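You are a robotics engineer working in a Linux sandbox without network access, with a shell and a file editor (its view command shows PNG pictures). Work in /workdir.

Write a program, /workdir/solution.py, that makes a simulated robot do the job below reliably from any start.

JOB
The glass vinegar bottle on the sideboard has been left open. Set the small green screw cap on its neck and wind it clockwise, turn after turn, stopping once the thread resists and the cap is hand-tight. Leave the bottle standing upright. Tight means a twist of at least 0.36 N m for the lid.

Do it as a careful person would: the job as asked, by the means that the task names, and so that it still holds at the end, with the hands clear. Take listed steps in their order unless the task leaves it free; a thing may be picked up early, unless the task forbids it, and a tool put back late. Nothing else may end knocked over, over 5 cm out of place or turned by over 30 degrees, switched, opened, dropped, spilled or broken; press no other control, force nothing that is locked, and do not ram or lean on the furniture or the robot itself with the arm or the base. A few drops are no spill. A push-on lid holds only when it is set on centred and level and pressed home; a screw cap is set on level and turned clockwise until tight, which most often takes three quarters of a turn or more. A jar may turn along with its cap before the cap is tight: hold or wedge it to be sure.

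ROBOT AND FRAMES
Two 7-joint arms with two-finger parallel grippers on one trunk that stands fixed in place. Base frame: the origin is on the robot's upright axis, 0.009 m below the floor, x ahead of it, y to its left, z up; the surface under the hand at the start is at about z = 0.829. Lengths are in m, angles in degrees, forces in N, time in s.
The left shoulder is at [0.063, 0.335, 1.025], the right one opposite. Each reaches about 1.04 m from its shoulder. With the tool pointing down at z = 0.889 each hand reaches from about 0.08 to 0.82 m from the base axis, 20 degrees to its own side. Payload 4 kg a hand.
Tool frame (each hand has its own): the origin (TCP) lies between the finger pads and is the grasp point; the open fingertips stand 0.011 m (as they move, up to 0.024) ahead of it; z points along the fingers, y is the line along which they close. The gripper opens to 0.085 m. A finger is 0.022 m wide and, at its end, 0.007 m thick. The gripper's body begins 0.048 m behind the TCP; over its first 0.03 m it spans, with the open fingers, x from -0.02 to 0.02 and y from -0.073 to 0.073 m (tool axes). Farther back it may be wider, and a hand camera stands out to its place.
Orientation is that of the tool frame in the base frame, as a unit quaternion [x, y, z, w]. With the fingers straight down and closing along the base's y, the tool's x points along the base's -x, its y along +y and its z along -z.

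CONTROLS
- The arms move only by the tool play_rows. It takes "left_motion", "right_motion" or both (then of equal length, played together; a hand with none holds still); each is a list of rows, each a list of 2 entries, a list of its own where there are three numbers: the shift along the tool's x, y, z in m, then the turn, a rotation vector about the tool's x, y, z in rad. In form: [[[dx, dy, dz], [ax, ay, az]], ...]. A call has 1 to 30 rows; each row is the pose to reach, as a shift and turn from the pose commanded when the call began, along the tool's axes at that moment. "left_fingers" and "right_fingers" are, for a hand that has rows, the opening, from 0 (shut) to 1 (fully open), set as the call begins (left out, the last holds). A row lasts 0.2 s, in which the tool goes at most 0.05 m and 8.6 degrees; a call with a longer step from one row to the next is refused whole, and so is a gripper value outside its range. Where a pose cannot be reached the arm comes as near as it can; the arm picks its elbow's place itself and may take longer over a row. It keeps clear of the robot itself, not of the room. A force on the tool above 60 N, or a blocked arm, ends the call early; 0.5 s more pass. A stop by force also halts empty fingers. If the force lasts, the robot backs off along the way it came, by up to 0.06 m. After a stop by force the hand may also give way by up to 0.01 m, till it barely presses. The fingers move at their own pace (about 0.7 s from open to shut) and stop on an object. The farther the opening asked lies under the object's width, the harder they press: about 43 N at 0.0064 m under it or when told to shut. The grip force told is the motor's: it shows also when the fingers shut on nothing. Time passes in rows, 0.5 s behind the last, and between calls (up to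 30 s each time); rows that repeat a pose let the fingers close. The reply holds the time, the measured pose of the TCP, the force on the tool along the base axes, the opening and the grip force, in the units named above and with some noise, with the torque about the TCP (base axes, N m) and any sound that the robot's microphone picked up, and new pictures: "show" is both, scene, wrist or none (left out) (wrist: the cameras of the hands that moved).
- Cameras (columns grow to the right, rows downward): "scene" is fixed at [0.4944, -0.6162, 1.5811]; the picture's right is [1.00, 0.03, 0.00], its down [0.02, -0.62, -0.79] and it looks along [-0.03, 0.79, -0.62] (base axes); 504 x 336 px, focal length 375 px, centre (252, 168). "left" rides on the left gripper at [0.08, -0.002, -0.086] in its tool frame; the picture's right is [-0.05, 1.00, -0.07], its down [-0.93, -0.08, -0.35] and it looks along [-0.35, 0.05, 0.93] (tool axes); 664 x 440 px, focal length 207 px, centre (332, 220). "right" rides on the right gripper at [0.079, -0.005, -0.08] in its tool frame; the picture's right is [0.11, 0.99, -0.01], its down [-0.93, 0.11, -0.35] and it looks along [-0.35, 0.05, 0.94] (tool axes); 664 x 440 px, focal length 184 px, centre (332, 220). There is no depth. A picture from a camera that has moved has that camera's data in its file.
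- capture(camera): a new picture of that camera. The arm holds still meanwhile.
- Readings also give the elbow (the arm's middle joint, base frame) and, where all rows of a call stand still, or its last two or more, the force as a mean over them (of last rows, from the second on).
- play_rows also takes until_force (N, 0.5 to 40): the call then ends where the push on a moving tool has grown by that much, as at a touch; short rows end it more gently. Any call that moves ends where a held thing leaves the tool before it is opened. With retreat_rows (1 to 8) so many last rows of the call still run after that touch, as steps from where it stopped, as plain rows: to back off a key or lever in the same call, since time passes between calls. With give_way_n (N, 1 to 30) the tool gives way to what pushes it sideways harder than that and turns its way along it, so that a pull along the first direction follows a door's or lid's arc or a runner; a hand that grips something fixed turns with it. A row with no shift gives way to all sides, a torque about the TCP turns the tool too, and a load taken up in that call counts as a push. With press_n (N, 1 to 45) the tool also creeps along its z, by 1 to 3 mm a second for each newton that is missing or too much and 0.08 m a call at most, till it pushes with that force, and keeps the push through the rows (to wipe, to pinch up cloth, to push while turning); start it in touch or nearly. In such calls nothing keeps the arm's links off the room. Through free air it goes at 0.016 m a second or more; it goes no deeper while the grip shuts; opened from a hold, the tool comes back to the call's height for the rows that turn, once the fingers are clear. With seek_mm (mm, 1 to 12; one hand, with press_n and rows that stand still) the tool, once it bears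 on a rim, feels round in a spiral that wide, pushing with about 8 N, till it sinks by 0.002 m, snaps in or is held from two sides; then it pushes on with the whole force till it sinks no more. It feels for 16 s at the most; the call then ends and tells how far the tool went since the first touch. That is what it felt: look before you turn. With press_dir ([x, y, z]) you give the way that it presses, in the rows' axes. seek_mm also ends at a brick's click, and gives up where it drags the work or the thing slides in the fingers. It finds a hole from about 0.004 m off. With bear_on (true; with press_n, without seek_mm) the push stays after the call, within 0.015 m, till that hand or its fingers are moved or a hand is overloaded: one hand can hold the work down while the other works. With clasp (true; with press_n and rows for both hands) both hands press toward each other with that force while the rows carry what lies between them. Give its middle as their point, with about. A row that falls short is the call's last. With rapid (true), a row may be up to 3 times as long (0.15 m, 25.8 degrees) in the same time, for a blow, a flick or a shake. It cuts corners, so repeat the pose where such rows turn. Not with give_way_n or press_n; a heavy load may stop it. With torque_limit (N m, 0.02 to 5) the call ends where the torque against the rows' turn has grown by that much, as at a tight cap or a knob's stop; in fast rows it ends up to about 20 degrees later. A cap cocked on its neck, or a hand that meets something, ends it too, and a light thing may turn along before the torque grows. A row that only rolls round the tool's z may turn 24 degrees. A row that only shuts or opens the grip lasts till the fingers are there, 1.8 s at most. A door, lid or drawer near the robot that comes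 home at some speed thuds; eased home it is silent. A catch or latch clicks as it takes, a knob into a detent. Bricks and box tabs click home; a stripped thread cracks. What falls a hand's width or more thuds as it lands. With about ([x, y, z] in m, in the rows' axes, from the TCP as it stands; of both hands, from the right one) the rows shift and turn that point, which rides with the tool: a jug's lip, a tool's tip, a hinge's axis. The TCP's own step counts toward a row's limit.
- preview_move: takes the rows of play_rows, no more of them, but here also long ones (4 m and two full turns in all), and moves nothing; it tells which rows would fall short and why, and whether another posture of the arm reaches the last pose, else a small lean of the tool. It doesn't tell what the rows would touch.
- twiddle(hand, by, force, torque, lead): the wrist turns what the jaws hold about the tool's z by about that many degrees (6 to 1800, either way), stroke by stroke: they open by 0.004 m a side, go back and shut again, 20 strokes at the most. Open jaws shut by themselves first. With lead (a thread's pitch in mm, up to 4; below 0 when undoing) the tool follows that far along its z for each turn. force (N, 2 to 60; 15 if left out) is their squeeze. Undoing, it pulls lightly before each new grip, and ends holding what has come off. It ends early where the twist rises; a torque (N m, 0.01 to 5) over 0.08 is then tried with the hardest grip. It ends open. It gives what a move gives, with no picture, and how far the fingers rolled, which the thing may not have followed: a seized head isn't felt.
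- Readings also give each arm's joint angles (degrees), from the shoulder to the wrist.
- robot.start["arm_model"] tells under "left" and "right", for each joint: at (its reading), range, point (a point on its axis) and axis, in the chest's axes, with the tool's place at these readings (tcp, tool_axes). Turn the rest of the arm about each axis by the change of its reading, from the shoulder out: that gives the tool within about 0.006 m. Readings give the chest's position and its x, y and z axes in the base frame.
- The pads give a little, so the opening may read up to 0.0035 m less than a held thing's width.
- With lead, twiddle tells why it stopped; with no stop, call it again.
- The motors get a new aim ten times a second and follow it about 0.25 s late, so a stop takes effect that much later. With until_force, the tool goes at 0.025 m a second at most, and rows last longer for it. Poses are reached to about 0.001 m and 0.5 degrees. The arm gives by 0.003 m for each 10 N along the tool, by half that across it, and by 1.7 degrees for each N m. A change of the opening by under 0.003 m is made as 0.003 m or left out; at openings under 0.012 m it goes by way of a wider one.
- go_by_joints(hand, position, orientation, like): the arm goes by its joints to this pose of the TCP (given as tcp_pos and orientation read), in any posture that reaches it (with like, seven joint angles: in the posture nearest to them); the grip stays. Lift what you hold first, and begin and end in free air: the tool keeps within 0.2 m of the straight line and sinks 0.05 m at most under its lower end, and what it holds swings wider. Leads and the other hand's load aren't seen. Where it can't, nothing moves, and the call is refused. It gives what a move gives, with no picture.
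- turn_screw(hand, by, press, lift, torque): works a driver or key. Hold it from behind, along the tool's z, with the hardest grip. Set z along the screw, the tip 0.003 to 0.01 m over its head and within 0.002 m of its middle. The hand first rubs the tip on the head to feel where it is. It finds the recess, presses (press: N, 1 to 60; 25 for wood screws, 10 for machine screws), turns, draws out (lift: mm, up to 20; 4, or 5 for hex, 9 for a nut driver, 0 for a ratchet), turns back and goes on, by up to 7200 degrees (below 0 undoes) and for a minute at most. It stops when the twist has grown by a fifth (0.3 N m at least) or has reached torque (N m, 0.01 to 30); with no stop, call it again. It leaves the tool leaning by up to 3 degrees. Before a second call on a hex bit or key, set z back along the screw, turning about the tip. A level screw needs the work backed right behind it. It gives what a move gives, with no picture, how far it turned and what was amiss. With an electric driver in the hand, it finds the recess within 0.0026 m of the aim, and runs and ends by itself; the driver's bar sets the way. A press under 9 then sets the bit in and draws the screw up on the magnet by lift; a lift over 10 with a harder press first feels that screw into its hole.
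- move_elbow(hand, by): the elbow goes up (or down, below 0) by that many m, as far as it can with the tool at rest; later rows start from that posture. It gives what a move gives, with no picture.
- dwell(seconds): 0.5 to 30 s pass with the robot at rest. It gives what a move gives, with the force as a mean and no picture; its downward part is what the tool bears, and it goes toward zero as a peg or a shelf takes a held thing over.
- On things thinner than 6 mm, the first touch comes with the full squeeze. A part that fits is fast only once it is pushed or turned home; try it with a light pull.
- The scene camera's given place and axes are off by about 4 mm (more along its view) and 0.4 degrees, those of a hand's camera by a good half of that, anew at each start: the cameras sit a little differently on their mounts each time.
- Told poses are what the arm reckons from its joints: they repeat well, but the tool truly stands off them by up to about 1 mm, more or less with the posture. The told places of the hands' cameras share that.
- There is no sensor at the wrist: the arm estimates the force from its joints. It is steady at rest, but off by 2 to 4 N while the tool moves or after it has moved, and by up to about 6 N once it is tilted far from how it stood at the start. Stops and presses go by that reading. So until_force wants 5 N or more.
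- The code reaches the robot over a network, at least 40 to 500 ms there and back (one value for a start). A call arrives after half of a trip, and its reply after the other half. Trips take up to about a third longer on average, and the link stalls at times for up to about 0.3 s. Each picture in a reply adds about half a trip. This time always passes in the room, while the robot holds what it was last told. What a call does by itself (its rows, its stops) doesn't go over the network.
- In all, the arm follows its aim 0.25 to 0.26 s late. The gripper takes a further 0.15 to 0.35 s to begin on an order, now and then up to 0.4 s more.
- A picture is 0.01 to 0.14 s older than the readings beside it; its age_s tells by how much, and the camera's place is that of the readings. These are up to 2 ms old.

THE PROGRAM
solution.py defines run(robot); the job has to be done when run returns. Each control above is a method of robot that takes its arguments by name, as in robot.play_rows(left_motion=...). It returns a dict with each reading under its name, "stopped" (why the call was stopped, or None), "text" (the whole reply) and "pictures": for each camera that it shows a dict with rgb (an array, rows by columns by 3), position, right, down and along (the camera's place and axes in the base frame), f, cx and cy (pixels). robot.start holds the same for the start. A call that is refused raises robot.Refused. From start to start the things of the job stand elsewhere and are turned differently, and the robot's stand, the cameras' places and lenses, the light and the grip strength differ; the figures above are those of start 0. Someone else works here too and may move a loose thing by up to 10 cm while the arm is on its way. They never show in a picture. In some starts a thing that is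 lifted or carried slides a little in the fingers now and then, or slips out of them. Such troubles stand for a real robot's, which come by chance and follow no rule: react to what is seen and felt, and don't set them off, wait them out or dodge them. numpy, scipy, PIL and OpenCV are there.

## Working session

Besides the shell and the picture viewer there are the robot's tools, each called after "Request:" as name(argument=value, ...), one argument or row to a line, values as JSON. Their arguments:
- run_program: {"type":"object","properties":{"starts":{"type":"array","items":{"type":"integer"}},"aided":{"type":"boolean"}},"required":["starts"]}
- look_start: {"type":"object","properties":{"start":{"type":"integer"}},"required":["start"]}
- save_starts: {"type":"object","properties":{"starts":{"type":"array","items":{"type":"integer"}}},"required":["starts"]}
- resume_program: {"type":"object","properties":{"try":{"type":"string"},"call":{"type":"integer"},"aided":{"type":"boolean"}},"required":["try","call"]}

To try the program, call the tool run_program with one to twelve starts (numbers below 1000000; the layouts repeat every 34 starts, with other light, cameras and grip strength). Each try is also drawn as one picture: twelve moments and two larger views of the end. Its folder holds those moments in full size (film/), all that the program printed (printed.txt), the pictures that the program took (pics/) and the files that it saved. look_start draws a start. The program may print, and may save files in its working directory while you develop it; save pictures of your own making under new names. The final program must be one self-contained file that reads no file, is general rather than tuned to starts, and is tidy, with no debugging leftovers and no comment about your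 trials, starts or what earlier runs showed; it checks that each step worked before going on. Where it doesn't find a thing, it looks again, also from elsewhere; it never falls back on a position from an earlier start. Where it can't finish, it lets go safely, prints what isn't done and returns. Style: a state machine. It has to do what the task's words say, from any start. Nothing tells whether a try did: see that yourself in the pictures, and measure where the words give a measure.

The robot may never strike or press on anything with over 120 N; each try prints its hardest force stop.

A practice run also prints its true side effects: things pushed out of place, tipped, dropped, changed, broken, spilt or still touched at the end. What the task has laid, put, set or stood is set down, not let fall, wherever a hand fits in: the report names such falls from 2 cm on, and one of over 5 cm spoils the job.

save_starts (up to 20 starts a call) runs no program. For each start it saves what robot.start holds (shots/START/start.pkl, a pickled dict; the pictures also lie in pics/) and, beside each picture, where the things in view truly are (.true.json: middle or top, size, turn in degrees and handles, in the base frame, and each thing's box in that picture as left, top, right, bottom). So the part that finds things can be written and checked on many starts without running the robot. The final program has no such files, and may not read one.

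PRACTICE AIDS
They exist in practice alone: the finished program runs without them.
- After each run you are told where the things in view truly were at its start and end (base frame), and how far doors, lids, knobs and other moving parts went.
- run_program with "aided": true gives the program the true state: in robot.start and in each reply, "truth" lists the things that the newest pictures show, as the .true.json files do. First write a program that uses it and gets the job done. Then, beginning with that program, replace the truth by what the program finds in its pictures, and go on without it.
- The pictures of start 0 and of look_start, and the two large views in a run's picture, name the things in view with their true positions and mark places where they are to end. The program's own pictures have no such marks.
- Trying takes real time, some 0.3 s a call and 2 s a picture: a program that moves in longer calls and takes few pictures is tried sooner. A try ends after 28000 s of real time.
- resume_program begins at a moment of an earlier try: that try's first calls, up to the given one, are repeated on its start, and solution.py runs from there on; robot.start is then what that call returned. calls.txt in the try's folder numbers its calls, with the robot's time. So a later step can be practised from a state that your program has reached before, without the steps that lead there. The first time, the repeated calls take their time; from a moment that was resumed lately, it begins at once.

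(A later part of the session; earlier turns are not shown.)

```bash
cd /workdir; ls; ls runs | tail -20; cat mk.sh; wc -l src/*; cat runs/045_start208/log.txt | head -150
```

```text
__pycache__
dev
mk.sh
pics
runs
shots
solution.py
src
start0
043_start217
043_start223
043_start229
043_start235
044_start205
044_start211
044_start217
044_start223
044_start229
044_start235
044_start241
044_start247
045_start208
045_start214
045_start220
045_start226
045_start232
045_start238
045_start244
045_start250
#!/bin/sh
cd /workdir && cat src/p*.py "$@" > solution.py && python3 -m py_compile solution.py && wc -l solution.py
  137 src/p0_head.py
   99 src/p1_arm.py
  310 src/p2_vision.py
  353 src/p3_plan.py
  138 src/p4_body.py
  118 src/p5_scene.py
  487 src/p6_job.py
 1642 total
STATE survey #0
STATE rest #0
  cpu 0.0
  #1 t1 R 1 {'right_fingers': 1.0} [0.3749, 0.0315, 1.1889] hd -179.9 p 90.0 w 85.1 F [0.0, 0.1, 0.0] elb 2 sp 1 [51, 25, 5, 48, -2, 107, 133]
  #2 t11 R 0  [0.4499, -0.1429, 1.2499] hd 8.1 p 45.0 w 85.1 F [-1.0, 1.0, 0.1] elb 1 sp 84 [38, -11, -3, 95, 26, 59, -39]
  #3 snap00_right_rest.pkl [0.508, 0.496, 0.826] tilt 0 yaw 91.0
  #4 t14 R 0  [0.4494, -0.3401, 1.2503] hd -7.9 p 45.1 w 85.1 F [0.3, -0.4, 0.6] elb 4 sp 24 [6, -19, 0, 100, 12, 55, -17]
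  #5 snap01_right_rest.pkl [0.508, 0.496, 0.826] tilt 0 yaw 91.0
  > camera_error [-1.8, 3.5, -0.1] 0.82
  #6 t15 L 1 {'left_fingers': 1.0} [0.345, 0.4188, 1.1858] hd 179.9 p 89.8 w 85.1 F [1.1, -0.4, -0.5] elb 6 sp 17 [-18, -2, 0, 82, 0, 99, -162]
  #7 t22 L 0  [0.45, 0.1427, 1.2498] hd -7.8 p 44.8 w 85.1 F [0.5, 1.5, 0.0] elb 2 sp 83 [40, -11, -2, 95, 27, 59, -40]
  #8 snap02_left_rest.pkl [0.508, 0.496, 0.826] tilt 0 yaw 91.0
  #9 t25 L 0  [0.4497, 0.3401, 1.2499] hd 7.7 p 45.0 w 85.1 F [0.5, 0.1, -0.4] elb 6 sp 23 [6, -19, 0, 101, 12, 55, -16]
  #10 snap03_left_rest.pkl [0.508, 0.496, 0.826] tilt 0 yaw 91.0
  > camera_error [-0.6, 3.2, 3.1] 0.77
  > find_cap n7 [0.504, 0.4954, 0.8279] score 0.74 err [-4.0, -0.6, 1.9]
  > find_slab [0.515, 0.586, 0.818] 91 score 0.69
  > find_slab [0.502, 0.202, 0.943] 116 score 0.57
  > locate water_bottle_score n7 [0.5367, 0.9629, 0.8177] score 0.57 err ?
  > locate spray_bottle_score n7 [0.4658, 1.0743, 0.8177] score 0.53 err ?
  > locate bowl_score n7 [0.4258, 0.8321, 0.8177] score 0.60 err ?
  > locate open_bottle_score n7 [0.4958, 0.5799, 0.8177] score 0.53 err [-1.2, -0.1, 0.7]
  > find_cap n7 [0.5042, 0.4957, 0.8267] score 0.87 err [-3.8, -0.3, 0.7]
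  > find_cap n7 [0.4374, 0.472, 0.9517] score 0.19 err [-70.6, -24.0, 125.7]
  #11 t35 L 0  [0.4199, 0.4109, 1.1378] hd 44.9 p 45.0 w 85.1 F [1.7, 1.4, -0.6] elb 1 sp 68 [17, -12, -2, 116, 46, 61, -82]
  #12 snap04_left_rest.pkl [0.508, 0.496, 0.826] tilt 0 yaw 91.0
  #13 t41 L 0  [0.3983, 0.4851, 1.1978] hd 27.4 p 45.1 w 85.1 F [-0.3, 1.1, -2.8] elb 4 sp 4 [-21, -22, 0, 112, 7, 46, -9]
  #14 t46 L 0  [0.3776, 0.5588, 1.1377] hd 10.0 p 45.1 w 85.1 F [1.8, -0.4, 0.2] elb 6 sp 66 [-61, -12, 0, 117, -44, 53, 72]
  #15 snap05_left_rest.pkl [0.508, 0.496, 0.826] tilt 0 yaw 91.0
  > find_cap n9 [0.505, 0.4959, 0.8281] score 0.80 err [-3.0, -0.1, 2.1]
  > find_slab [0.516, 0.587, 0.818] 91 score 0.75
  > find_slab [0.503, 0.203, 0.943] 116 score 0.56
  > locate water_bottle_score n9 [0.5366, 0.9622, 0.8182] score 0.73 err ?
  > locate spray_bottle_score n9 [0.466, 1.0773, 0.8182] score 0.71 err ?
  > locate bowl_score n9 [0.4271, 0.8333, 0.8182] score 0.73 err [-2.9, -2.7, 1.2]
  > locate open_bottle_score n9 [0.4962, 0.5797, 0.8182] score 0.61 err [-0.8, -0.3, 1.2]
  > find_cap n9 [0.5054, 0.4962, 0.8272] score 0.91 err [-2.6, 0.2, 1.2]
  > find_cap n9 [0.437, 0.4718, 0.9522] score 0.14 err [-71.0, -24.2, 126.2]
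  cpu 12.0
STATE plan #15
  cpu 0.0
  > plan State.PICK_CAP room 17 pick L45/55/0 hold R60/20/95 stroke 55..10
STATE pick_cap #15
  #16 t53 L 1 {'left_fingers': 0.59} [0.3776, 0.5587, 1.1378] hd 10.0 p 45.1 w 50.4 F [1.8, -0.4, 0.2] elb 6 sp 66 [-61, -12, 0, 117, -44, 53, 72]
  #17 t60 L 0  [0.4414, 0.4319, 1.027] hd 45.2 p 54.8 w 50.4 F [2.9, 2.1, 0.8] elb 3 sp 72 [-7, -1, -12, 123, -139, -42, 102] like [5, -1, 0, 123, -139, -42, 103]
  #18 t62 L 0  [0.4843, 0.4751, 0.9253] hd 45.1 p 54.8 w 50.4 F [2.0, 2.6, 0.8] elb 8 sp 46 [-4, 15, -1, 128, -110, -24, 76]
  #19 snap06_left_pick_cap.pkl [0.508, 0.496, 0.826] tilt 0 yaw 91.0
  > find_cap n1 [0.5081, 0.4961, 0.8272] score 0.59 err [0.1, 0.1, 1.2]
  > follow_cap True axis [0.0, 0.0, 1.0] err [-0.2, 0.1]
  cpu 0.7
STATE plan #19
  cpu 0.0
  > plan State.MOVE_CAP room 17 pick L45/55/0 hold R60/20/95 stroke 55..10
STATE move_cap #19
  > plan_cap_move room 0 R30/30/0 -> R20/30/0 [0.438, 0.466, 0.818]
  #20 t66 L 0  [0.4842, 0.4748, 0.986] hd 45.1 p 54.7 w 50.4 F [1.8, 1.4, -2.0] elb 9 sp 77 [-6, 8, -3, 122, -131, -31, 100]
  #21 t74 L 0  [0.4496, 0.34, 1.2504] hd 7.6 p 45.0 w 50.4 F [1.4, 1.6, -0.6] elb 3 sp 23 [5, -19, -1, 100, 11, 55, -16]
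  #22 t76 R 1 {'right_fingers': 0.59} [0.4498, -0.3398, 1.25] hd -8.0 p 45.1 w 49.9 F [0.2, -0.9, -0.5] elb 3 sp 24 [6, -19, 0, 100, 12, 55, -17]
  #23 t79 R 0  [0.4522, -0.1373, 1.2234] hd 1.6 p 41.5 w 50.4 F [-0.8, -0.7, 0.3] elb 2 sp 92 [45, -10, -2, 102, 39, 56, -59]
  #24 t82 R 0  [0.4576, 0.2671, 1.052] hd 20.3 p 33.9 w 50.4 F [-2.3, -0.1, 0.5] elb 8 sp 126 [72, 36, -1, 80, 68, 45, -96]
  #25 t84 R 0  [0.4076, 0.4381, 1.0159] hd 30.0 p 30.1 w 50.4 F [-1.8, -0.2, 1.5] elb 4 sp 66 [80, 55, 1, 52, 64, 46, -86]
  #26 t86 R 0  [0.46, 0.4689, 0.9065] hd 30.1 p 30.0 w 50.4 F [-2.0, 0.8, 0.6] elb 3 sp 41 [76, 69, 2, 42, 67, 41, -88]
  #27 snap07_right_move_cap.pkl [0.508, 0.496, 0.826] tilt 0 yaw 91.0
  > find_cap n1 [0.5085, 0.4966, 0.8272] score 0.59 err [0.5, 0.6, 1.2]
  > follow_cap False axis [0.0, 0.0, 1.0] err [0.8, 0.5]
  #28 t88 R 4  [0.4985, 0.4899, 0.8743] hd 30.0 p 30.0 w 50.4 F [-2.4, -0.3, 0.7] elb 9 sp 11 [73, 78, -2, 26, 63, 43, -79]
  #29 snap08_right_move_cap.pkl [0.508, 0.496, 0.826] tilt 0 yaw 91.0
  > find_cap n1 [0.509, 0.4965, 0.8272] score 0.59 err [1.0, 0.5, 1.2]
  > follow_cap False axis [0.0, 0.0, 1.0] err [0.2, 0.2]
  #30 t90 R 8  [0.4978, 0.489, 0.8431] hd 30.0 p 30.2 w 49.9 F [-3.4, 0.4, 0.6] elb 6 sp 11 [73, 81, 0, 26, 64, 41, -82]
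  #31 t92 R 2  [0.4984, 0.4901, 0.8413] hd 30.1 p 30.1 w 49.9 F [-3.3, 0.9, 0.5] elb 6 sp 10 [73, 81, 0, 26, 64, 41, -81]
  #32 t93 R 2  [0.4983, 0.4901, 0.8393] hd 30.1 p 30.0 w 49.9 F [-3.2, 0.5, 0.9] elb 7 sp 10 [73, 82, 0, 26, 64, 41, -82]
  #33 t94 R 2  [0.4984, 0.4903, 0.8376] hd 30.0 p 30.0 w 50.4 F [-3.2, 0.0, 0.6] elb 6 sp 10 [73, 82, 0, 25, 64, 41, -82]
  #34 t95 R 2  [0.4986, 0.4902, 0.8368] hd 30.1 p 29.9 w 50.4 F [-3.2, -0.2, 3.2] elb 6 sp 10 [73, 82, 0, 26, 64, 41, -82]
  #35 t96 R 2  [0.4985, 0.4901, 0.8367] hd 30.1 p 29.7 w 50.4 F [-2.8, 0.7, 4.6] elb 5 sp 11 [73, 82, 1, 26, 64, 41, -83]
  #36 t98 R 3  [0.4981, 0.4894, 0.8373] hd 30.0 p 30.2 w 50.4 F [-2.5, 0.3, 0.3] elb 6 sp 10 [73, 82, 0, 26, 64, 41, -82]
  > touch_down 0.8367 (9.0 under)
  > touch err 0.1
  > find_cap n1 [0.5092, 0.4967, 0.8261] score 0.59 err [1.2, 0.7, 0.1]
  > follow_cap False axis [0.0, 0.0, 1.0] err [0.5, 0.4]
  #37 t99 R 2  [0.4982, 0.4896, 0.839] hd 30.1 p 30.1 w 50.4 F [-2.5, 0.0, 0.2] elb 5 sp 11 [73, 81, 0, 26, 64, 41, -82]
  #38 t100 R 1 {'right_fingers': 0.0} [0.4982, 0.4896, 0.8389] hd 30.1 p 30.1 w 31.7 F [-2.7, -0.1, 0.2] elb 5 sp 11 [73, 81, 0, 26, 64, 41, -82]
  #39 t101 R 4  [0.4985, 0.4898, 0.8789] hd 30.0 p 30.1 w 31.7 F [-3.4, 1.1, 0.9] elb 8 sp 10 [73, 78, -1, 26, 62, 43, -78]
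  #40 t103 R 0  [0.4259, 0.4618, 0.8791] hd 20.1 p 29.9 w 31.7 F [-1.7, 0.0, 1.5] elb 1 sp 18 [81, 76, 3, 31, 62, 56, -90]
  #41 t106 R 9  [0.4262, 0.4612, 0.8405] hd 20.0 p 30.3 w 31.7 F [-0.9, 0.7, 0.8] elb 1 sp 18 [82, 79, 4, 31, 62, 54, -94]
  #42 t107 R 2  [0.4263, 0.4614, 0.839] hd 20.0 p 30.3 w 31.7 F [-0.7, 0.5, 1.6] elb 1 sp 18 [82, 79, 4, 31, 62, 54, -94]
  #43 t108 R 2  [0.4262, 0.4615, 0.839] hd 20.0 p 30.1 w 31.7 F [-1.1, 0.1, 3.7] elb 1 sp 17 [82, 79, 4, 31, 62, 54, -94]
  #44 t109 R 3  [0.4263, 0.4613, 0.8409] hd 20.0 p 30.3 w 31.7 F [-0.9, 0.4, 0.8] elb 1 sp 18 [82, 79, 4, 31, 62, 54, -94]
  > touch_down 0.8390 (3.9 under)
  #45 t110 R 1  [0.4262, 0.4614, 0.8387] hd 20.0 p 30.2 w 31.7 F [-1.1, 0.3, 1.5] elb 2 sp 17 [82, 79, 4, 31, 62, 54, -94]
  #46 t111 R 1 {'right_fingers': 0.59} [0.4262, 0.4614, 0.8387] hd 20.0 p 30.3 w 50.4 F [-1.2, 0.3, 1.0] elb 1 sp 18 [82, 79, 4, 31, 62, 54, -94]
  #47 t113 R 6  [0.4268, 0.4611, 0.8834] hd 20.0 p 30.3 w 50.4 F [-2.2, 0.4, 0.0] elb 1 sp 18 [81, 76, 4, 31, 60, 56, -90]
  cpu 2.5
STATE plan #47
  cpu 0.0
  > plan State.MOVE_CAP room 17 pick L45/55/0 hold R60/20/95 stroke 55..10
STATE move_cap #47
  > plan_cap_move room 0 L-40/30/0 -> L-30/119/0 [0.397, 0.505, 0.817]
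  #48 t116 R 0  [0.37, 0.4409, 1.0056] hd 20.1 p 30.3 w 50.4 F [-2.4, 1.1, 0.7] elb 5 sp 32 [85, 62, 1, 39, 61, 63, -87]
  #49 t119 R 0  [0.432, 0.2608, 1.035] hd 13.2 p 33.8 w 50.4 F [-0.5, -0.7, 1.7] elb 4 sp 108 [77, 39, 1, 78, 66, 54, -102]
  #50 t122 R 0  [0.4439, -0.1402, 1.2184] hd -0.9 p 41.2 w 50.4 F [-0.5, 0.6, -0.2] elb 5 sp 93 [51, -10, 0, 103, 43, 60, -66]
  #51 t126 R 0  [0.4498, -0.34, 1.2501] hd -7.7 p 45.1 w 50.4 F [-1.7, -0.5, -1.0] elb 5 sp 24 [6, -19, 0, 100, 12, 55, -17]
  #52 t126 L 1 {'left_fingers': 0.59} [0.45, 0.3402, 1.25] hd 7.6 p 45.0 w 50.4 F [0.1, 2.3, -0.7] elb 3 sp 24 [5, -19, 0, 100, 11, 55, -16]
  #53 t134 L 0  [0.4224, 0.4211, 1.1372] hd -16.3 p 37.3 w 50.4 F [1.2, 1.6, -0.2] elb 10 sp 60 [-49, -12, 2, 122, 123, -62, -87]
  #54 t138 L 0  [0.3957, 0.5007, 0.9644] hd -40.0 p 29.8 w 50.4 F [1.0, 0.2, 0.7] elb 1 sp 69 [-68, 30, 2, 120, 121, -74, -29]
  #55 t139 L 0  [0.3957, 0.5006, 0.9042] hd -40.2 p 29.9 w 50.4 F [0.4, -0.1, -0.2] elb 4 sp 79 [-69, 38, 0, 122, 118, -68, -20]
  #56 snap09_left_move_cap.pkl [0.437, 0.465, 0.826] tilt 0 yaw 81.0
  > find_cap n1 [0.438, 0.4643, 0.8261] score 0.59 err [1.0, -0.7, 0.1]
  > follow_cap False axis [0.0, 0.0, 1.0] err [1.5, -0.8]
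  #57 t141 L 4  [0.4292, 0.4718, 0.8739] hd -40.1 p 30.0 w 50.4 F [-0.7, 0.8, -1.0] elb 15 sp 65 [-64, 43, -2, 124, 110, -62, -15]
  #58 snap10_left_move_cap.pkl [0.437, 0.465, 0.826] tilt 0 yaw 81.0
  > find_cap n1 [0.4381, 0.4637, 0.8261] score 0.59 err [1.1, -1.3, 0.1]
  > follow_cap False axis [0.0, 0.0, 1.0] err [0.7, -1.2]
  #59 t144 L 7  [0.4286, 0.4721, 0.8398] hd -40.1 p 30.0 w 50.4 F [0.4, -1.5, -0.1] elb 17 sp 66 [-65, 48, -3, 124, 108, -60, -9]
  #60 t146 L 1 {'left_fingers': 0.0} [0.4286, 0.4721, 0.84] hd -40.1 p 30.0 w 31.2 F [0.4, -1.5, 0.0] elb 17 sp 66 [-65, 48, -3, 124, 108, -60, -9]
  #61 t147 L 4  [0.4282, 0.4714, 0.8796] hd -40.1 p 30.0 w 31.2 F [1.0, -0.3, -2.0] elb 14 sp 64 [-64, 42, -2, 124, 110, -62, -16]
FLIP OFF
  #62 t150 L 0  [0.382, 0.5112, 1.0039] hd -40.1 p 30.0 w 31.2 F [1.0, 0.0, -1.8] elb 4 sp 58 [-72, 25, 0, 117, 125, -79, -36]
  #63 t152 L 0  [0.4288, 0.4719, 1.1273] hd -40.2 p 29.9 w 31.2 F [0.2, 1.5, -2.9] elb 7 sp 45 [-64, 11, -2, 108, 122, -85, -58]
   REFUSED go_by_joints was refused: it found no way there; nothing moved
  #65 t167 L 30 {'until_force': 15} [0.5902, 0.5277, 1.3692] hd 18.6 p 7.2 w 31.2 F [1.7, 2.6, -2.2] elb 13 sp 108 [-12, -8, 7, 104, 72, 3, -50]
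  #66 t178 L 20 {'until_force': 15} [0.4505, 0.3399, 1.2497] hd 7.9 p 45.2 w 31.2 F [0.6, 2.7, -0.5] elb 43 sp 25 [22, -19, 9, 101, 21, 57, -25]
  #67 t183 L 0  [0.4087, 0.4985, 0.8849] hd -30.0 p 60.9 w 31.2 F [1.1, -0.9, -1.7] elb 4 sp 71 [-11, 37, 1, 95, 19, 72, 32]
  #68 t185 L 9  [0.4087, 0.4979, 0.8483] hd -30.0 p 60.9 w 31.2 F [0.3, 0.1, -0.1] elb 3 sp 81 [-10, 40, 1, 96, 20, 67, 30]
  #69 t186 L 2  [0.4089, 0.4978, 0.8464] hd -30.0 p 60.9 w 31.2 F [0.0, -0.5, -0.2] elb 3 sp 81 [-10, 40, 1, 96, 20, 67, 30]
  #70 t187 L 2  [0.4088, 0.4978, 0.8444] hd -30.0 p 60.9 w 31.2 F [-0.1, -0.8, -1.7] elb 2 sp 82 [-10, 40, 1, 96, 20, 67, 30]
  #71 t188 L 2  [0.4089, 0.4979, 0.8433] hd -30.1 p 61.0 w 31.2 F [0.7, -0.1, 1.4] elb 3 sp 82 [-10, 41, 1, 96, 20, 67, 30]
  #72 t190 L 3  [0.4092, 0.4977, 0.8453] hd -30.1 p 61.0 w 31.2 F [-0.9, -0.4, -2.3] elb 3 sp 81 [-10, 40, 1, 96, 20, 67, 30]
  > touch_down 0.8433 (6.3 under)
  #73 t191 L 1  [0.4092, 0.498, 0.8442] hd -30.1 p 61.0 w 31.2 F [-0.7, -0.5, -2.2] elb 2 sp 82 [-10, 40, 1, 96, 20, 67, 30]
  #74 t192 L 1 {'left_fingers': 0.59} [0.4092, 0.4979, 0.8442] hd -30.1 p 61.0 w 49.9 F [-0.6, -0.4, -2.1] elb 2 sp 82 [-10, 40, 1, 96, 20, 67, 30]
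  #75 t194 L 6  [0.4099, 0.4973, 0.8903] hd -30.1 p 61.0 w 49.9 F [1.0, -0.1, -1.7] elb 5 sp 69 [-10, 36, 1, 94, 19, 73, 32]
  cpu 3.1
STATE plan #75
  cpu 0.0
  > plan State.PICK_CAP room 18 pick L-25/55/0 hold R60/20/95 stroke 55..10
STATE pick_cap #75
  #76 t195 L 1 {'left_fingers': 0.59} [0.4098, 0.4973, 0.89] hd -30.1 p 61.0 w 49.9 F [1.0, -0.1, -1.8] elb 4 sp 69 [-10, 36, 1, 94, 19, 73, 32]
  #77 t200 L 0  [0.3696, 0.518, 0.9245] hd -24.8 p 55.1 w 49.9 F [0.4, -0.2, -0.6] elb 6 sp 48 [-60, 16, 0, 128, -52, 47, 125]
  #78 snap11_left_pick_cap.pkl [0.404, 0.512, 0.833] tilt 90 yaw 60.0
  > find_cap n1 [0.4061, 0.5112, 0.8261] score 0.59 err [2.1, -0.8, -6.9]
  > follow_cap True axis [0.87, -0.5, 0.0] err [1.1, -0.4]
  cpu 0.1
STATE plan #78
  cpu 0.0
  > plan State.MOVE_CAP room 18 pick L-25/55/0 hold R60/20/95 stroke 55..10
STATE move_cap #78
  > plan_cap_move room 0 L-30/65/0 -> L120/65/0 [0.397, 0.505, 0.817]
  #79 t203 L 1 {'left_fingers': 0.59} [0.3696, 0.5177, 0.9245] hd -24.9 p 55.1 w 49.9 F [0.4, -0.1, -0.6] elb 6 sp 48 [-60, 16, 0, 128, -52, 47, 125]
  #80 t205 L 0  [0.3895, 0.5205, 0.9296] hd -30.0 p 65.0 w 49.9 F [-1.4, -0.1, -1.2] elb 3 sp 93 [-49, 15, 1, 119, -36, 47, 105]
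```

```bash
cd /workdir; cat src/p6_job.py
```

```text
# ---------------------------------------------------------------- the job

MOST_EFFORT, SPARE_EFFORT = 200, 60  # in states run; the spare is for leaving things safe
SETBACK_EFFORT, SEARCH_EFFORT = 8, 16
LEAST_SINK, MOST_SINK = 0.007, 0.0155
SPIRAL_PITCH = 0.0008
THREAD_LEAD = 0.0032
LEAST_TURN, MOST_TURN = 135.0, 900.0
AIMED_TWIST, ENOUGH_TWIST = 0.62, 0.46  # N m, both well over the 0.36 that counts as tight
FELT_TWIST, TWIST_PER_DEGREE = 0.2, 0.03
ARM_GIVE = 1.7  # degrees per N m


class State(Enum):
    SURVEY = auto()
    PLAN = auto()
    MOVE_BOTTLE = auto()
    MOVE_CAP = auto()
    PICK_CAP = auto()
    HOLD_BOTTLE = auto()
    SEAT_CAP = auto()
    WIND = auto()
    UNSEAT_CAP = auto()
    LET_GO = auto()
    RETURN_BOTTLE = auto()
    CHECK = auto()
    CLEAR_HANDS = auto()
    PUT_CAP_BACK = auto()
    REST = auto()
    DONE = auto()


def spiral():
    """Level offsets, a millimetre apart, that wind outward from nought."""
    sweep = np.sqrt(np.arange(1, 161) * 4 * np.pi * 0.001 / SPIRAL_PITCH)
    return SPIRAL_PITCH * sweep[:, None] / (2 * np.pi) * level(np.degrees(sweep))


class Job:
    """The state machine: each state is a method that does its step, checks it and names the next state."""

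    def __init__(self, robot):
        self.body = Body(robot)
        self.scene = Scene(self.body.chains)
        self.first_views = {camera: [self.body.view(camera, picture)]
                            for camera, picture in robot.start["pictures"].items()}
        self.work = self.shift = None
        self.bottle_grip = None  # the grip of the hand that is round the bottle
        self.cap_grip = None  # the grip of the hand that is round the cap
        self.cap_in_hand = None  # the middle of a carried cap, in the tool frame
        self.home, self.home_turn = None, 0.0  # where a shifted bottle belongs, and the turn back
        self.turned, self.twist = 0.0, 0.0
        self.surveys = self.effort = 0
        self.checked = False

    def run(self):
        state = State.SURVEY
        while state is not State.DONE and self.effort < MOST_EFFORT + SPARE_EFFORT:
            self.effort += 1
            try:
                state = getattr(self, state.name.lower())()
            except Setback as setback:
                self.note_setback(state, setback)
                state = State.CLEAR_HANDS
        self.report()

    def note_setback(self, state, what):
        print(f"{state.name}: {what}")
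        self.effort += SETBACK_EFFORT

    def report(self):
        if not self.scene.capped:
            print("Not done: the cap is not on the bottle.")
        elif not self.tight:
            print("Not done: the cap is on the bottle, but not wound tight.")
        else:
            print(f"The cap is wound on by {self.turned:.0f} degrees, to a twist of {self.twist:.2f} N m.")
            if not self.checked:
                print("Not done: the capped bottle has not been seen standing upright at the end.")
        if self.home is not None:
            print("Not done: the bottle is not back in its place.")

    @property
    def tight(self):
        return self.scene.capped and self.twist > ENOUGH_TWIST

    @property
    def exhausted(self):
        return self.effort > MOST_EFFORT

    # ---- getting about and looking

    def travel(self, hand, goal, *work_poses):
        posts = [] if self.scene.bottle is None else bottle_posts(self.scene.bottle)
        self.body.travel(hand, goal, self.scene.room(), posts, work_poses)

    def park(self, hand):
        if self.scene.top:
            self.travel(hand, rest_pose(hand))

    def look_round(self):
        """Views from high up near the trunk, from other places each time; they also calibrate the cameras."""
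        body, views = self.body, self.first_views.pop("scene", None) or [self.body.look("scene")]
        stance, self.surveys = self.surveys, self.surveys + 1
        innermost_first = sorted(HANDS, key=lambda hand: -length(body.pose(hand)[0] - rest_pose(hand, aside=1.0)[0]))
        for hand in innermost_first:
            body.set_fingers(hand, FULL_OPENING)
            own = self.first_views.pop(hand, [])
            for pose in (survey_pose(hand, stance), rest_pose(hand)):
                body.swing(hand, body.chains[hand].joints_for(*pose))
                own.append(body.look(hand))
            body.calibrate(hand, own)
            views += own
        return views

    def look_over(self, place):
        hand, pose = plan_viewpoint(self.scene.room(), place)
        self.park(OTHER[hand])
        self.travel(hand, pose)
        return self.body.look(hand)

    # ---- handling the bottle

    def holds_bottle(self):
        return abs(self.body.reading(self.bottle_grip.hand, "width") - 2 * BOTTLE_RADIUS) < 0.008

    def take_bottle(self, grip):
        """Grip the bottle; tell False, without touching it, if it has been moved."""
        body, scene, hand = self.body, self.scene, grip.hand
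        body.set_fingers(hand, FULL_OPENING)
        self.travel(hand, lookout_pose(scene.bottle, grip), bottle_pose(scene.bottle, *grip[1:]))
        views = [body.look(hand)]
        if scene.follow_bottle(views):
            return False
        body.glide(hand, backed(bottle_pose(scene.bottle, *grip[1:]), STAND_OFF))
        views.append(body.look(hand))
        if scene.follow_bottle(views):
            return False
        self.bottle_grip = grip
        body.glide(hand, bottle_pose(scene.bottle, *grip[1:]), step=0.01, tolerance=0.0015)
        body.set_fingers(hand, 0.0)
        if not self.holds_bottle():
            raise Setback("the fingers did not close on the bottle")
        return True

    def leave_bottle(self):
        """Stand the bottle on the top if it is lifted, open the fingers and draw back."""
        body, scene, (hand, *_, height) = self.body, self.scene, self.bottle_grip
        if self.holds_bottle():
            scene.bottle = np.r_[body.pose(hand)[0][:2], scene.height]
            body.play(hand, straight(body.aims[hand], (scene.bottle + height * UP, body.aims[hand][1]), 0.002))
        if body.set_fingers(hand, FULL_OPENING) < FULL_OPENING - 0.006:
            raise Setback("the fingers round the bottle did not open")
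        body.glide(hand, backed((scene.bottle + height * UP, body.aims[hand][1]), STAND_OFF), step=0.012)
        self.bottle_grip = None

    def carry_bottle(self, shift):
        """Move the bottle along, barely off the top; tell False, without touching it, if it has been moved."""
        body, hand = self.body, shift.take.hand
        self.park(OTHER[hand])
        if not self.take_bottle(shift.take):
            return False
        if self.home is None:
            self.home = self.scene.bottle
        goal = bottle_pose(np.r_[shift.target[:2], self.scene.height + 0.01], *shift.leave[1:])
        lifted = shifted(body.aims[hand], 0.01 * UP)
        for stop in [lifted] + straight(lifted, goal, 0.014):
            self.home_turn += tool_heading(body.aims[hand][1]) - tool_heading(stop[1])
            height = body.feel(hand, straight(body.aims[hand], stop, 0.005))
            if height > stop[0][2] + 0.0025 or not self.holds_bottle():
                raise Setback("the bottle has slid in the fingers")
        if length((body.pose(hand)[0] - goal[0])[:2]) > MOVED:
            raise Setback("the bottle did not come along")
        self.leave_bottle()
        return True

    # ---- handling the cap

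    def holds_cap(self):
        return CAP_HEIGHT - 0.005 < self.body.reading(self.cap_grip.hand, "width") < 2 * CAP_RADIUS + 0.006

    def shut_on_cap(self):
        self.body.set_fingers(self.cap_grip.hand, 0.0)
        if not self.holds_cap():
            raise Setback("the fingers did not close on the cap")

    def see_cap(self, view, guess, shifts):
        """The middle of the upright cap between the fingers, which has shifted from the guess in two given ways."""
        spots = guess + lattice(np.zeros(3), (0.004, 0.03, 0), 0.002)[:, :2] @ shifts
        start = peak(lambda centres: cap_score([view], centres), spots, (0.008, 0.008, 0), 0.002)[0]
        start = guess + np.linalg.solve(np.c_[shifts.T, start - view.origin], start - guess)[:2] @ shifts
        cap, misfit = fit_cap([view], start, shifts)
        if misfit > CAP_MISFIT:
            raise Setback("the cap is not to be seen upright between the fingers")
        return cap

    def take_cap(self, grip):
        """Pick the cap off the top; tell False, without touching it, if it lies otherwise than was thought."""
        body, scene, (hand, heading, pitch, _) = self.body, self.scene, grip
        self.park(OTHER[hand])
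        body.set_fingers(hand, CAP_OPENING)
        pose = cap_pose(scene.cap, heading, pitch)
        self.travel(hand, cap_approach(pose)[0], pose)
        if scene.follow_cap(body.look(hand)):
            return False
        body.glide(hand, cap_approach(cap_pose(scene.cap, heading, pitch))[1])
        view = body.look(hand)
        if scene.follow_cap(view):
            return False
        self.cap_grip = grip
        if not scene.touched:
            felt = body.touch_down(hand, shifted(cap_pose(scene.cap, heading, pitch), 0.005 * UP))
            scene.touch(felt - pad_depth(CAP_OPENING, pitch))
            scene.follow_cap(view)
        body.glide(hand, cap_pose(scene.cap, heading, pitch), step=0.006, tolerance=0.0015)
        self.shut_on_cap()
        tcp, axes = body.pose(hand)
        self.cap_in_hand = (cap_middle(scene.cap, scene.cap_axis) - tcp) @ axes * (1, 0, 1)
        body.glide(hand, shifted(body.aims[hand], 0.04 * UP))
        if not self.holds_cap():
            raise Setback("the cap did not come up with the hand")
        return True

    def set_cap_down(self, foot, grip, axis=UP):
        """Carry the cap to a foot on the top, lower it till it rests with its axis as given, and let go."""
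        body, hand, axes = self.body, grip.hand, attitude(grip.heading, grip.pitch)
        tcp = cap_middle(foot, axis) - axes @ self.cap_in_hand
        tcp[2] = max(tcp[2], foot[2] + pad_depth(2 * CAP_RADIUS, grip.pitch))
        self.travel(hand, (tcp + 0.04 * UP, axes), (tcp, axes))
        if not self.holds_cap():
            raise Setback("the cap is no longer between the fingers")
        felt = body.touch_down(hand, (tcp + 0.004 * UP, axes))
        body.play(hand, [(np.r_[tcp[:2], felt], axes)])
        self.leave_cap()

    def leave_cap(self):
        """Open the fingers round the cap and raise them clear of it."""
        body, hand = self.body, self.cap_grip.hand
        if body.set_fingers(hand, CAP_OPENING) < CAP_OPENING - 0.006:
            raise Setback("the fingers round the cap did not open")
        self.cap_grip = self.cap_in_hand = None
        body.glide(hand, shifted(body.pose(hand), 0.045 * UP), step=0.01)

    def neck_pose(self, rise, back=0.0, heading=None):
        """The winding hand's pose that has the cap this far above and short of the bottle's mouth."""
        heading = self.work.stroke[0] if heading is None else heading
        foot = self.scene.bottle + (BOTTLE_HEIGHT + rise) * UP - back * level(heading)
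        return cap_pose(foot, heading, self.work.pick.pitch)

    def bottle_twist(self, count):
        """The twist on the bottle, up to a constant, by how far the holding arm gives to it."""
        headings = []
        for _ in range(count):
            self.body.call("dwell", seconds=0.5)
            headings.append(tool_heading(self.body.pose(self.bottle_grip.hand)[1]))
        return -np.mean(headings) / ARM_GIVE

    def stroke(self, first, last, resistance=0.0):
        """Turn the cap from one heading to another, or until it is tight; tell the twist after each step.

        The steps shorten as the twist grows, or the resistance that the stroke before has met.
        """
        body, scene, (hand, _, pitch, _) = self.body, self.scene, self.cap_grip
        body.set_fingers(hand, CAP_OPENING)
        body.glide(hand, cap_pose(scene.cap, first, pitch), step=0.01, tolerance=0.0015)
        slack = self.bottle_twist(3)
        self.shut_on_cap()
        heading, twists = first, [0.0]
        while abs(heading - last) > 1 and twists[-1] < AIMED_TWIST:
            most = np.clip((AIMED_TWIST + 0.05 - max(twists[-1], resistance)) / TWIST_PER_DEGREE, 3, 15)
            step = np.clip(heading - last, -most, most)
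            heading, self.turned = heading - step, self.turned + step
            scene.cap = scene.cap - (self.turned < 360) * THREAD_LEAD * step / 360 * UP
            body.feel(hand, straight(body.aims[hand], cap_pose(scene.cap - 0.002 * UP, heading, pitch)))
            if not self.holds_bottle() or not self.holds_cap():
                raise Setback("a hand has lost its hold")
            twists.append(self.bottle_twist(2) - slack)
        return twists

    # ---- the states

    def survey(self):
        """Find the sideboard and all that is on it, first from afar and then from above."""
        if self.exhausted:
            return State.REST if self.home is None else State.RETURN_BOTTLE
        scene = self.scene
        self.rest()
        views = self.look_round()
        missing = scene.read(views)
        if scene.top:
            places = [place for place in (scene.cap, scene.bottle) if place is not None]
            if missing:
                places += [scene.top.centre + along * level(scene.top.heading) for along in (0.35, 0.0, -0.35)]
            missing = scene.read(views + [self.look_over(place) for place in places])
        if missing:
            self.effort += SEARCH_EFFORT
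            raise Setback(f"{missing} is not in sight")
        return State.PLAN

    def plan(self):
        """Choose hands and grips, or else what has to be moved first."""
        scene, room, carried = self.scene, self.scene.room(), self.cap_in_hand is not None
        if self.exhausted:
            return State.CLEAR_HANDS
        if self.tight:
            return State.RETURN_BOTTLE
        lying = None if carried or scene.capped else scene.cap
        if lying is not None and scene.cap_axis[2] < 0.5:
            return State.MOVE_CAP
        self.work = plan_work(room, scene.bottle, lying, self.cap_grip)
        if carried:
            return State.HOLD_BOTTLE if self.work.room > LEAST_ROOM else State.PUT_CAP_BACK
        if self.work.room < FAIR_ROOM:
            self.shift = plan_better_place(room, scene.bottle, lying)
            if self.shift and self.shift.room > max(self.work.room, -LEAST_ROOM) + LEAST_ROOM:
                return State.MOVE_BOTTLE
        if self.work.room > -LEAST_ROOM:
            return State.HOLD_BOTTLE if scene.capped else State.PICK_CAP
        if scene.capped:
            raise Setback("the hands have no room at the bottle")
        return State.MOVE_CAP

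    def move_bottle(self):
        """Stand the bottle where both hands can work at it."""
        self.carry_bottle(self.shift)
        return State.PLAN

    def move_cap(self):
        """Tip over a cap that does not lie open end down, or fetch it from where it is hard to get at."""
        scene = self.scene
        move = plan_cap_move(scene.room(), scene.cap, scene.cap_axis, scene.bottle)
        if not move or scene.cap_axis[2] > 0.5 and length(move.target - scene.cap) < 0.03:
            raise Setback("the hands have no room to bring the cap to the bottle")
        if self.take_cap(move.take):
            axis = attitude(*move.leave[1:3]) @ attitude(*move.take[1:3]).T @ scene.cap_axis
            scene.place_cap(np.r_[move.target[:2], scene.height], axis)
            self.set_cap_down(scene.cap, move.leave, axis)
        return State.PLAN

    def pick_cap(self):
        return State.HOLD_BOTTLE if self.take_cap(self.work.pick) else State.PLAN

    def hold_bottle(self):
        """Bring the winding hand near, and grip the bottle with the other."""
        scene, work = self.scene, self.work
        self.park(work.hold.hand)
        self.travel(work.pick.hand, plan_wait(scene.room(), work, scene.bottle),
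                    *(self.neck_pose(-LEAST_SINK, heading=heading) for heading in work.stroke))
        if not self.take_bottle(work.hold):
            return State.PLAN
        if not scene.capped:
            return State.SEAT_CAP
        self.body.set_fingers(work.pick.hand, CAP_OPENING)
        self.body.glide(work.pick.hand, self.neck_pose(0.015))
        scene.cap = scene.bottle + (CAPPED_HEIGHT - CAP_HEIGHT / 2) * UP
        return State.WIND

    def seat_cap(self):
        """Feel for the bottle's mouth, slip the cap level over it, and let go once it sits."""
        body, scene, hand = self.body, self.scene, self.cap_grip.hand
        body.glide(hand, self.neck_pose(0.018, back=0.06))
        view = body.look(hand)
        tcp, axes = view.hand_pose
        self.cap_in_hand = (self.see_cap(view, tcp + axes @ self.cap_in_hand, axes.T[1:]) - tcp) @ axes
        foot, score = locate(collar_score, [view], scene.bottle[None])
        collar_seen = score > COLLAR_SEEN and length(foot - scene.bottle) < 0.007
        mouth = (foot if collar_seen else scene.bottle) + BOTTLE_HEIGHT * UP

        axes = body.aims[hand][1]
        off_centre = cap_middle(mouth) - axes @ self.cap_in_hand - 0.0045 * level(self.work.stroke[0])
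        body.glide(hand, (off_centre + 0.014 * UP, axes), step=0.01, tolerance=0.001)
        rim = body.touch_down(hand, (off_centre + 0.005 * UP, axes))
        view = body.look(hand)
        tcp = view.hand_pose[0]
        guess = np.r_[(tcp + axes @ self.cap_in_hand)[:2], cap_middle(mouth)[2] + tcp[2] - rim]
        cap = self.see_cap(view, guess, level(self.work.stroke[0] + np.array([90, 0])))
        self.cap_in_hand = (cap - tcp) @ axes

        on_rim = (np.r_[(tcp + mouth - cap)[:2], rim], axes)
        body.glide(hand, shifted(on_rim, 0.003 * UP), step=0.003, tolerance=0.0008)
        pressed = shifted(on_rim, -0.004 * UP)
        for offsets in (np.zeros((2, 3)), *np.split(spiral(), 20)):
            if body.feel(hand, [shifted(pressed, offset) for offset in offsets]) < rim - 0.002:
                break
        else:
            raise Setback("the cap does not slip over the neck")
        home = (np.r_[body.pose(hand)[0][:2], rim - 0.018], axes)
        sunk = rim - body.feel(hand, straight(body.aims[hand], home, 0.003) + [home])
        if not LEAST_SINK < sunk < MOST_SINK:
            raise Setback(f"the cap sank by {1000 * sunk:.0f} mm and does not sit on the neck")
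        tcp = body.pose(hand)[0]
        body.play(hand, [(tcp, axes)])
        scene.cap, scene.capped = tcp + axes @ self.cap_in_hand - CAP_HEIGHT / 2 * UP, True
        self.cap_in_hand, self.turned, self.twist = None, 0.0, 0.0
        body.set_fingers(hand, CAP_OPENING)
        return State.WIND

    def wind(self):
        """Wind the cap clockwise, stroke after stroke, until the thread resists.

        That is when the twist tops the aim, or stays high through a stroke while the pads slide round the cap.
        """
        scene, self.cap_grip = self.scene, self.work.pick
        cap = self.see_cap(self.body.look(self.cap_grip.hand), cap_middle(scene.cap), SIDEWAYS)
        if length((cap - scene.bottle)[:2]) > MOVED:
            raise Setback("the cap is not on the neck")
        scene.cap, twists = cap - CAP_HEIGHT / 2 * UP, [self.twist]
        while self.turned < MOST_TURN and not self.tight:
            twists = self.stroke(*self.work.stroke, resistance=twists[-1])
            self.twist = twists[-1] if twists[-1] > AIMED_TWIST else np.median(twists)
        if self.turned >= LEAST_TURN and self.twist > FELT_TWIST:
            return State.LET_GO
        self.note_setback(State.WIND, "the thread jams" if self.tight else "the thread does not take hold")
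        self.twist = 0.0
        return State.CLEAR_HANDS if self.exhausted else State.UNSEAT_CAP

    def unseat_cap(self):
        """Wind back a cap that jams or does not take hold, and lift it off to set it on anew."""
        body, hand = self.body, self.cap_grip.hand
        end = self.turned - min(self.turned, 360.0) - 30.0
        while self.turned > end:
            self.stroke(*self.work.stroke[::-1])
        tcp, axes = seated = body.pose(hand)
        if body.feel(hand, straight(seated, shifted(seated, 0.008 * UP), 0.002)) < tcp[2] + 0.0065:
            body.play(hand, [seated] * 2)
            raise Setback("the cap does not come off the neck")
        self.cap_in_hand, self.scene.capped = (cap_middle(self.scene.cap) - tcp) @ axes, False
        body.glide(hand, shifted(seated, 0.035 * UP), step=0.005)
        return State.SEAT_CAP

    def let_go(self):
        """Take the hand off the cap, then the other off the bottle."""
        winder = self.cap_grip.hand
        self.leave_cap()
        self.park(winder)
        self.leave_bottle()
        return State.RETURN_BOTTLE

    def return_bottle(self):
        """Put a shifted bottle back where it stood, turned as it was."""
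        if self.home is not None:
            shift = plan_shift(self.scene.room(), self.scene.bottle, self.home, turn=self.home_turn)
            if shift.room > -LEAST_ROOM:
                if not self.carry_bottle(shift):
                    return State.PLAN
                self.home, self.home_turn = None, 0.0
        return State.CHECK

    def check(self):
        """See, with the hands off it, that the bottle stands upright with the cap on top."""
        view = self.look_over(self.scene.bottle)
        self.rest()
        self.scene.follow_bottle([view] + [self.body.look(hand) for hand in HANDS])
        self.checked = True
        return State.DONE

    def clear_hands(self):
        """After a setback, get the hands off the things; a carried cap stays in the fingers."""
        body = self.body
        body.call("dwell", seconds=1.0)  # fingers that have lost their hold take a moment to shut
        if self.cap_in_hand is not None and self.holds_cap():
            body.glide(self.cap_grip.hand, shifted(body.pose(self.cap_grip.hand), 0.035 * UP), step=0.005)
        elif self.cap_grip:
            if self.cap_in_hand is not None:
                self.scene.cap = np.r_[body.pose(self.cap_grip.hand)[0][:2], self.scene.height]
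            self.leave_cap()
        if self.bottle_grip:
            self.leave_bottle()
        return State.PUT_CAP_BACK if self.cap_grip else State.SURVEY

    def put_cap_back(self):
        """Lay a carried cap on a free spot, so that the hands can start afresh."""
        scene = self.scene
        self.park(OTHER[self.cap_grip.hand])
        scene.cap, heading = plan_cap_rest(scene.room(), self.cap_grip, scene.cap, scene.bottle)
        self.set_cap_down(scene.cap, self.cap_grip._replace(heading=heading), scene.cap_axis)
        return State.SURVEY

    def rest(self):
        """Park both hands, the higher one first."""
        for hand in sorted(HANDS, key=lambda hand: -self.body.pose(hand)[0][2]):
            self.park(hand)
        return State.DONE


def run(robot):
    Job(robot).run()
```

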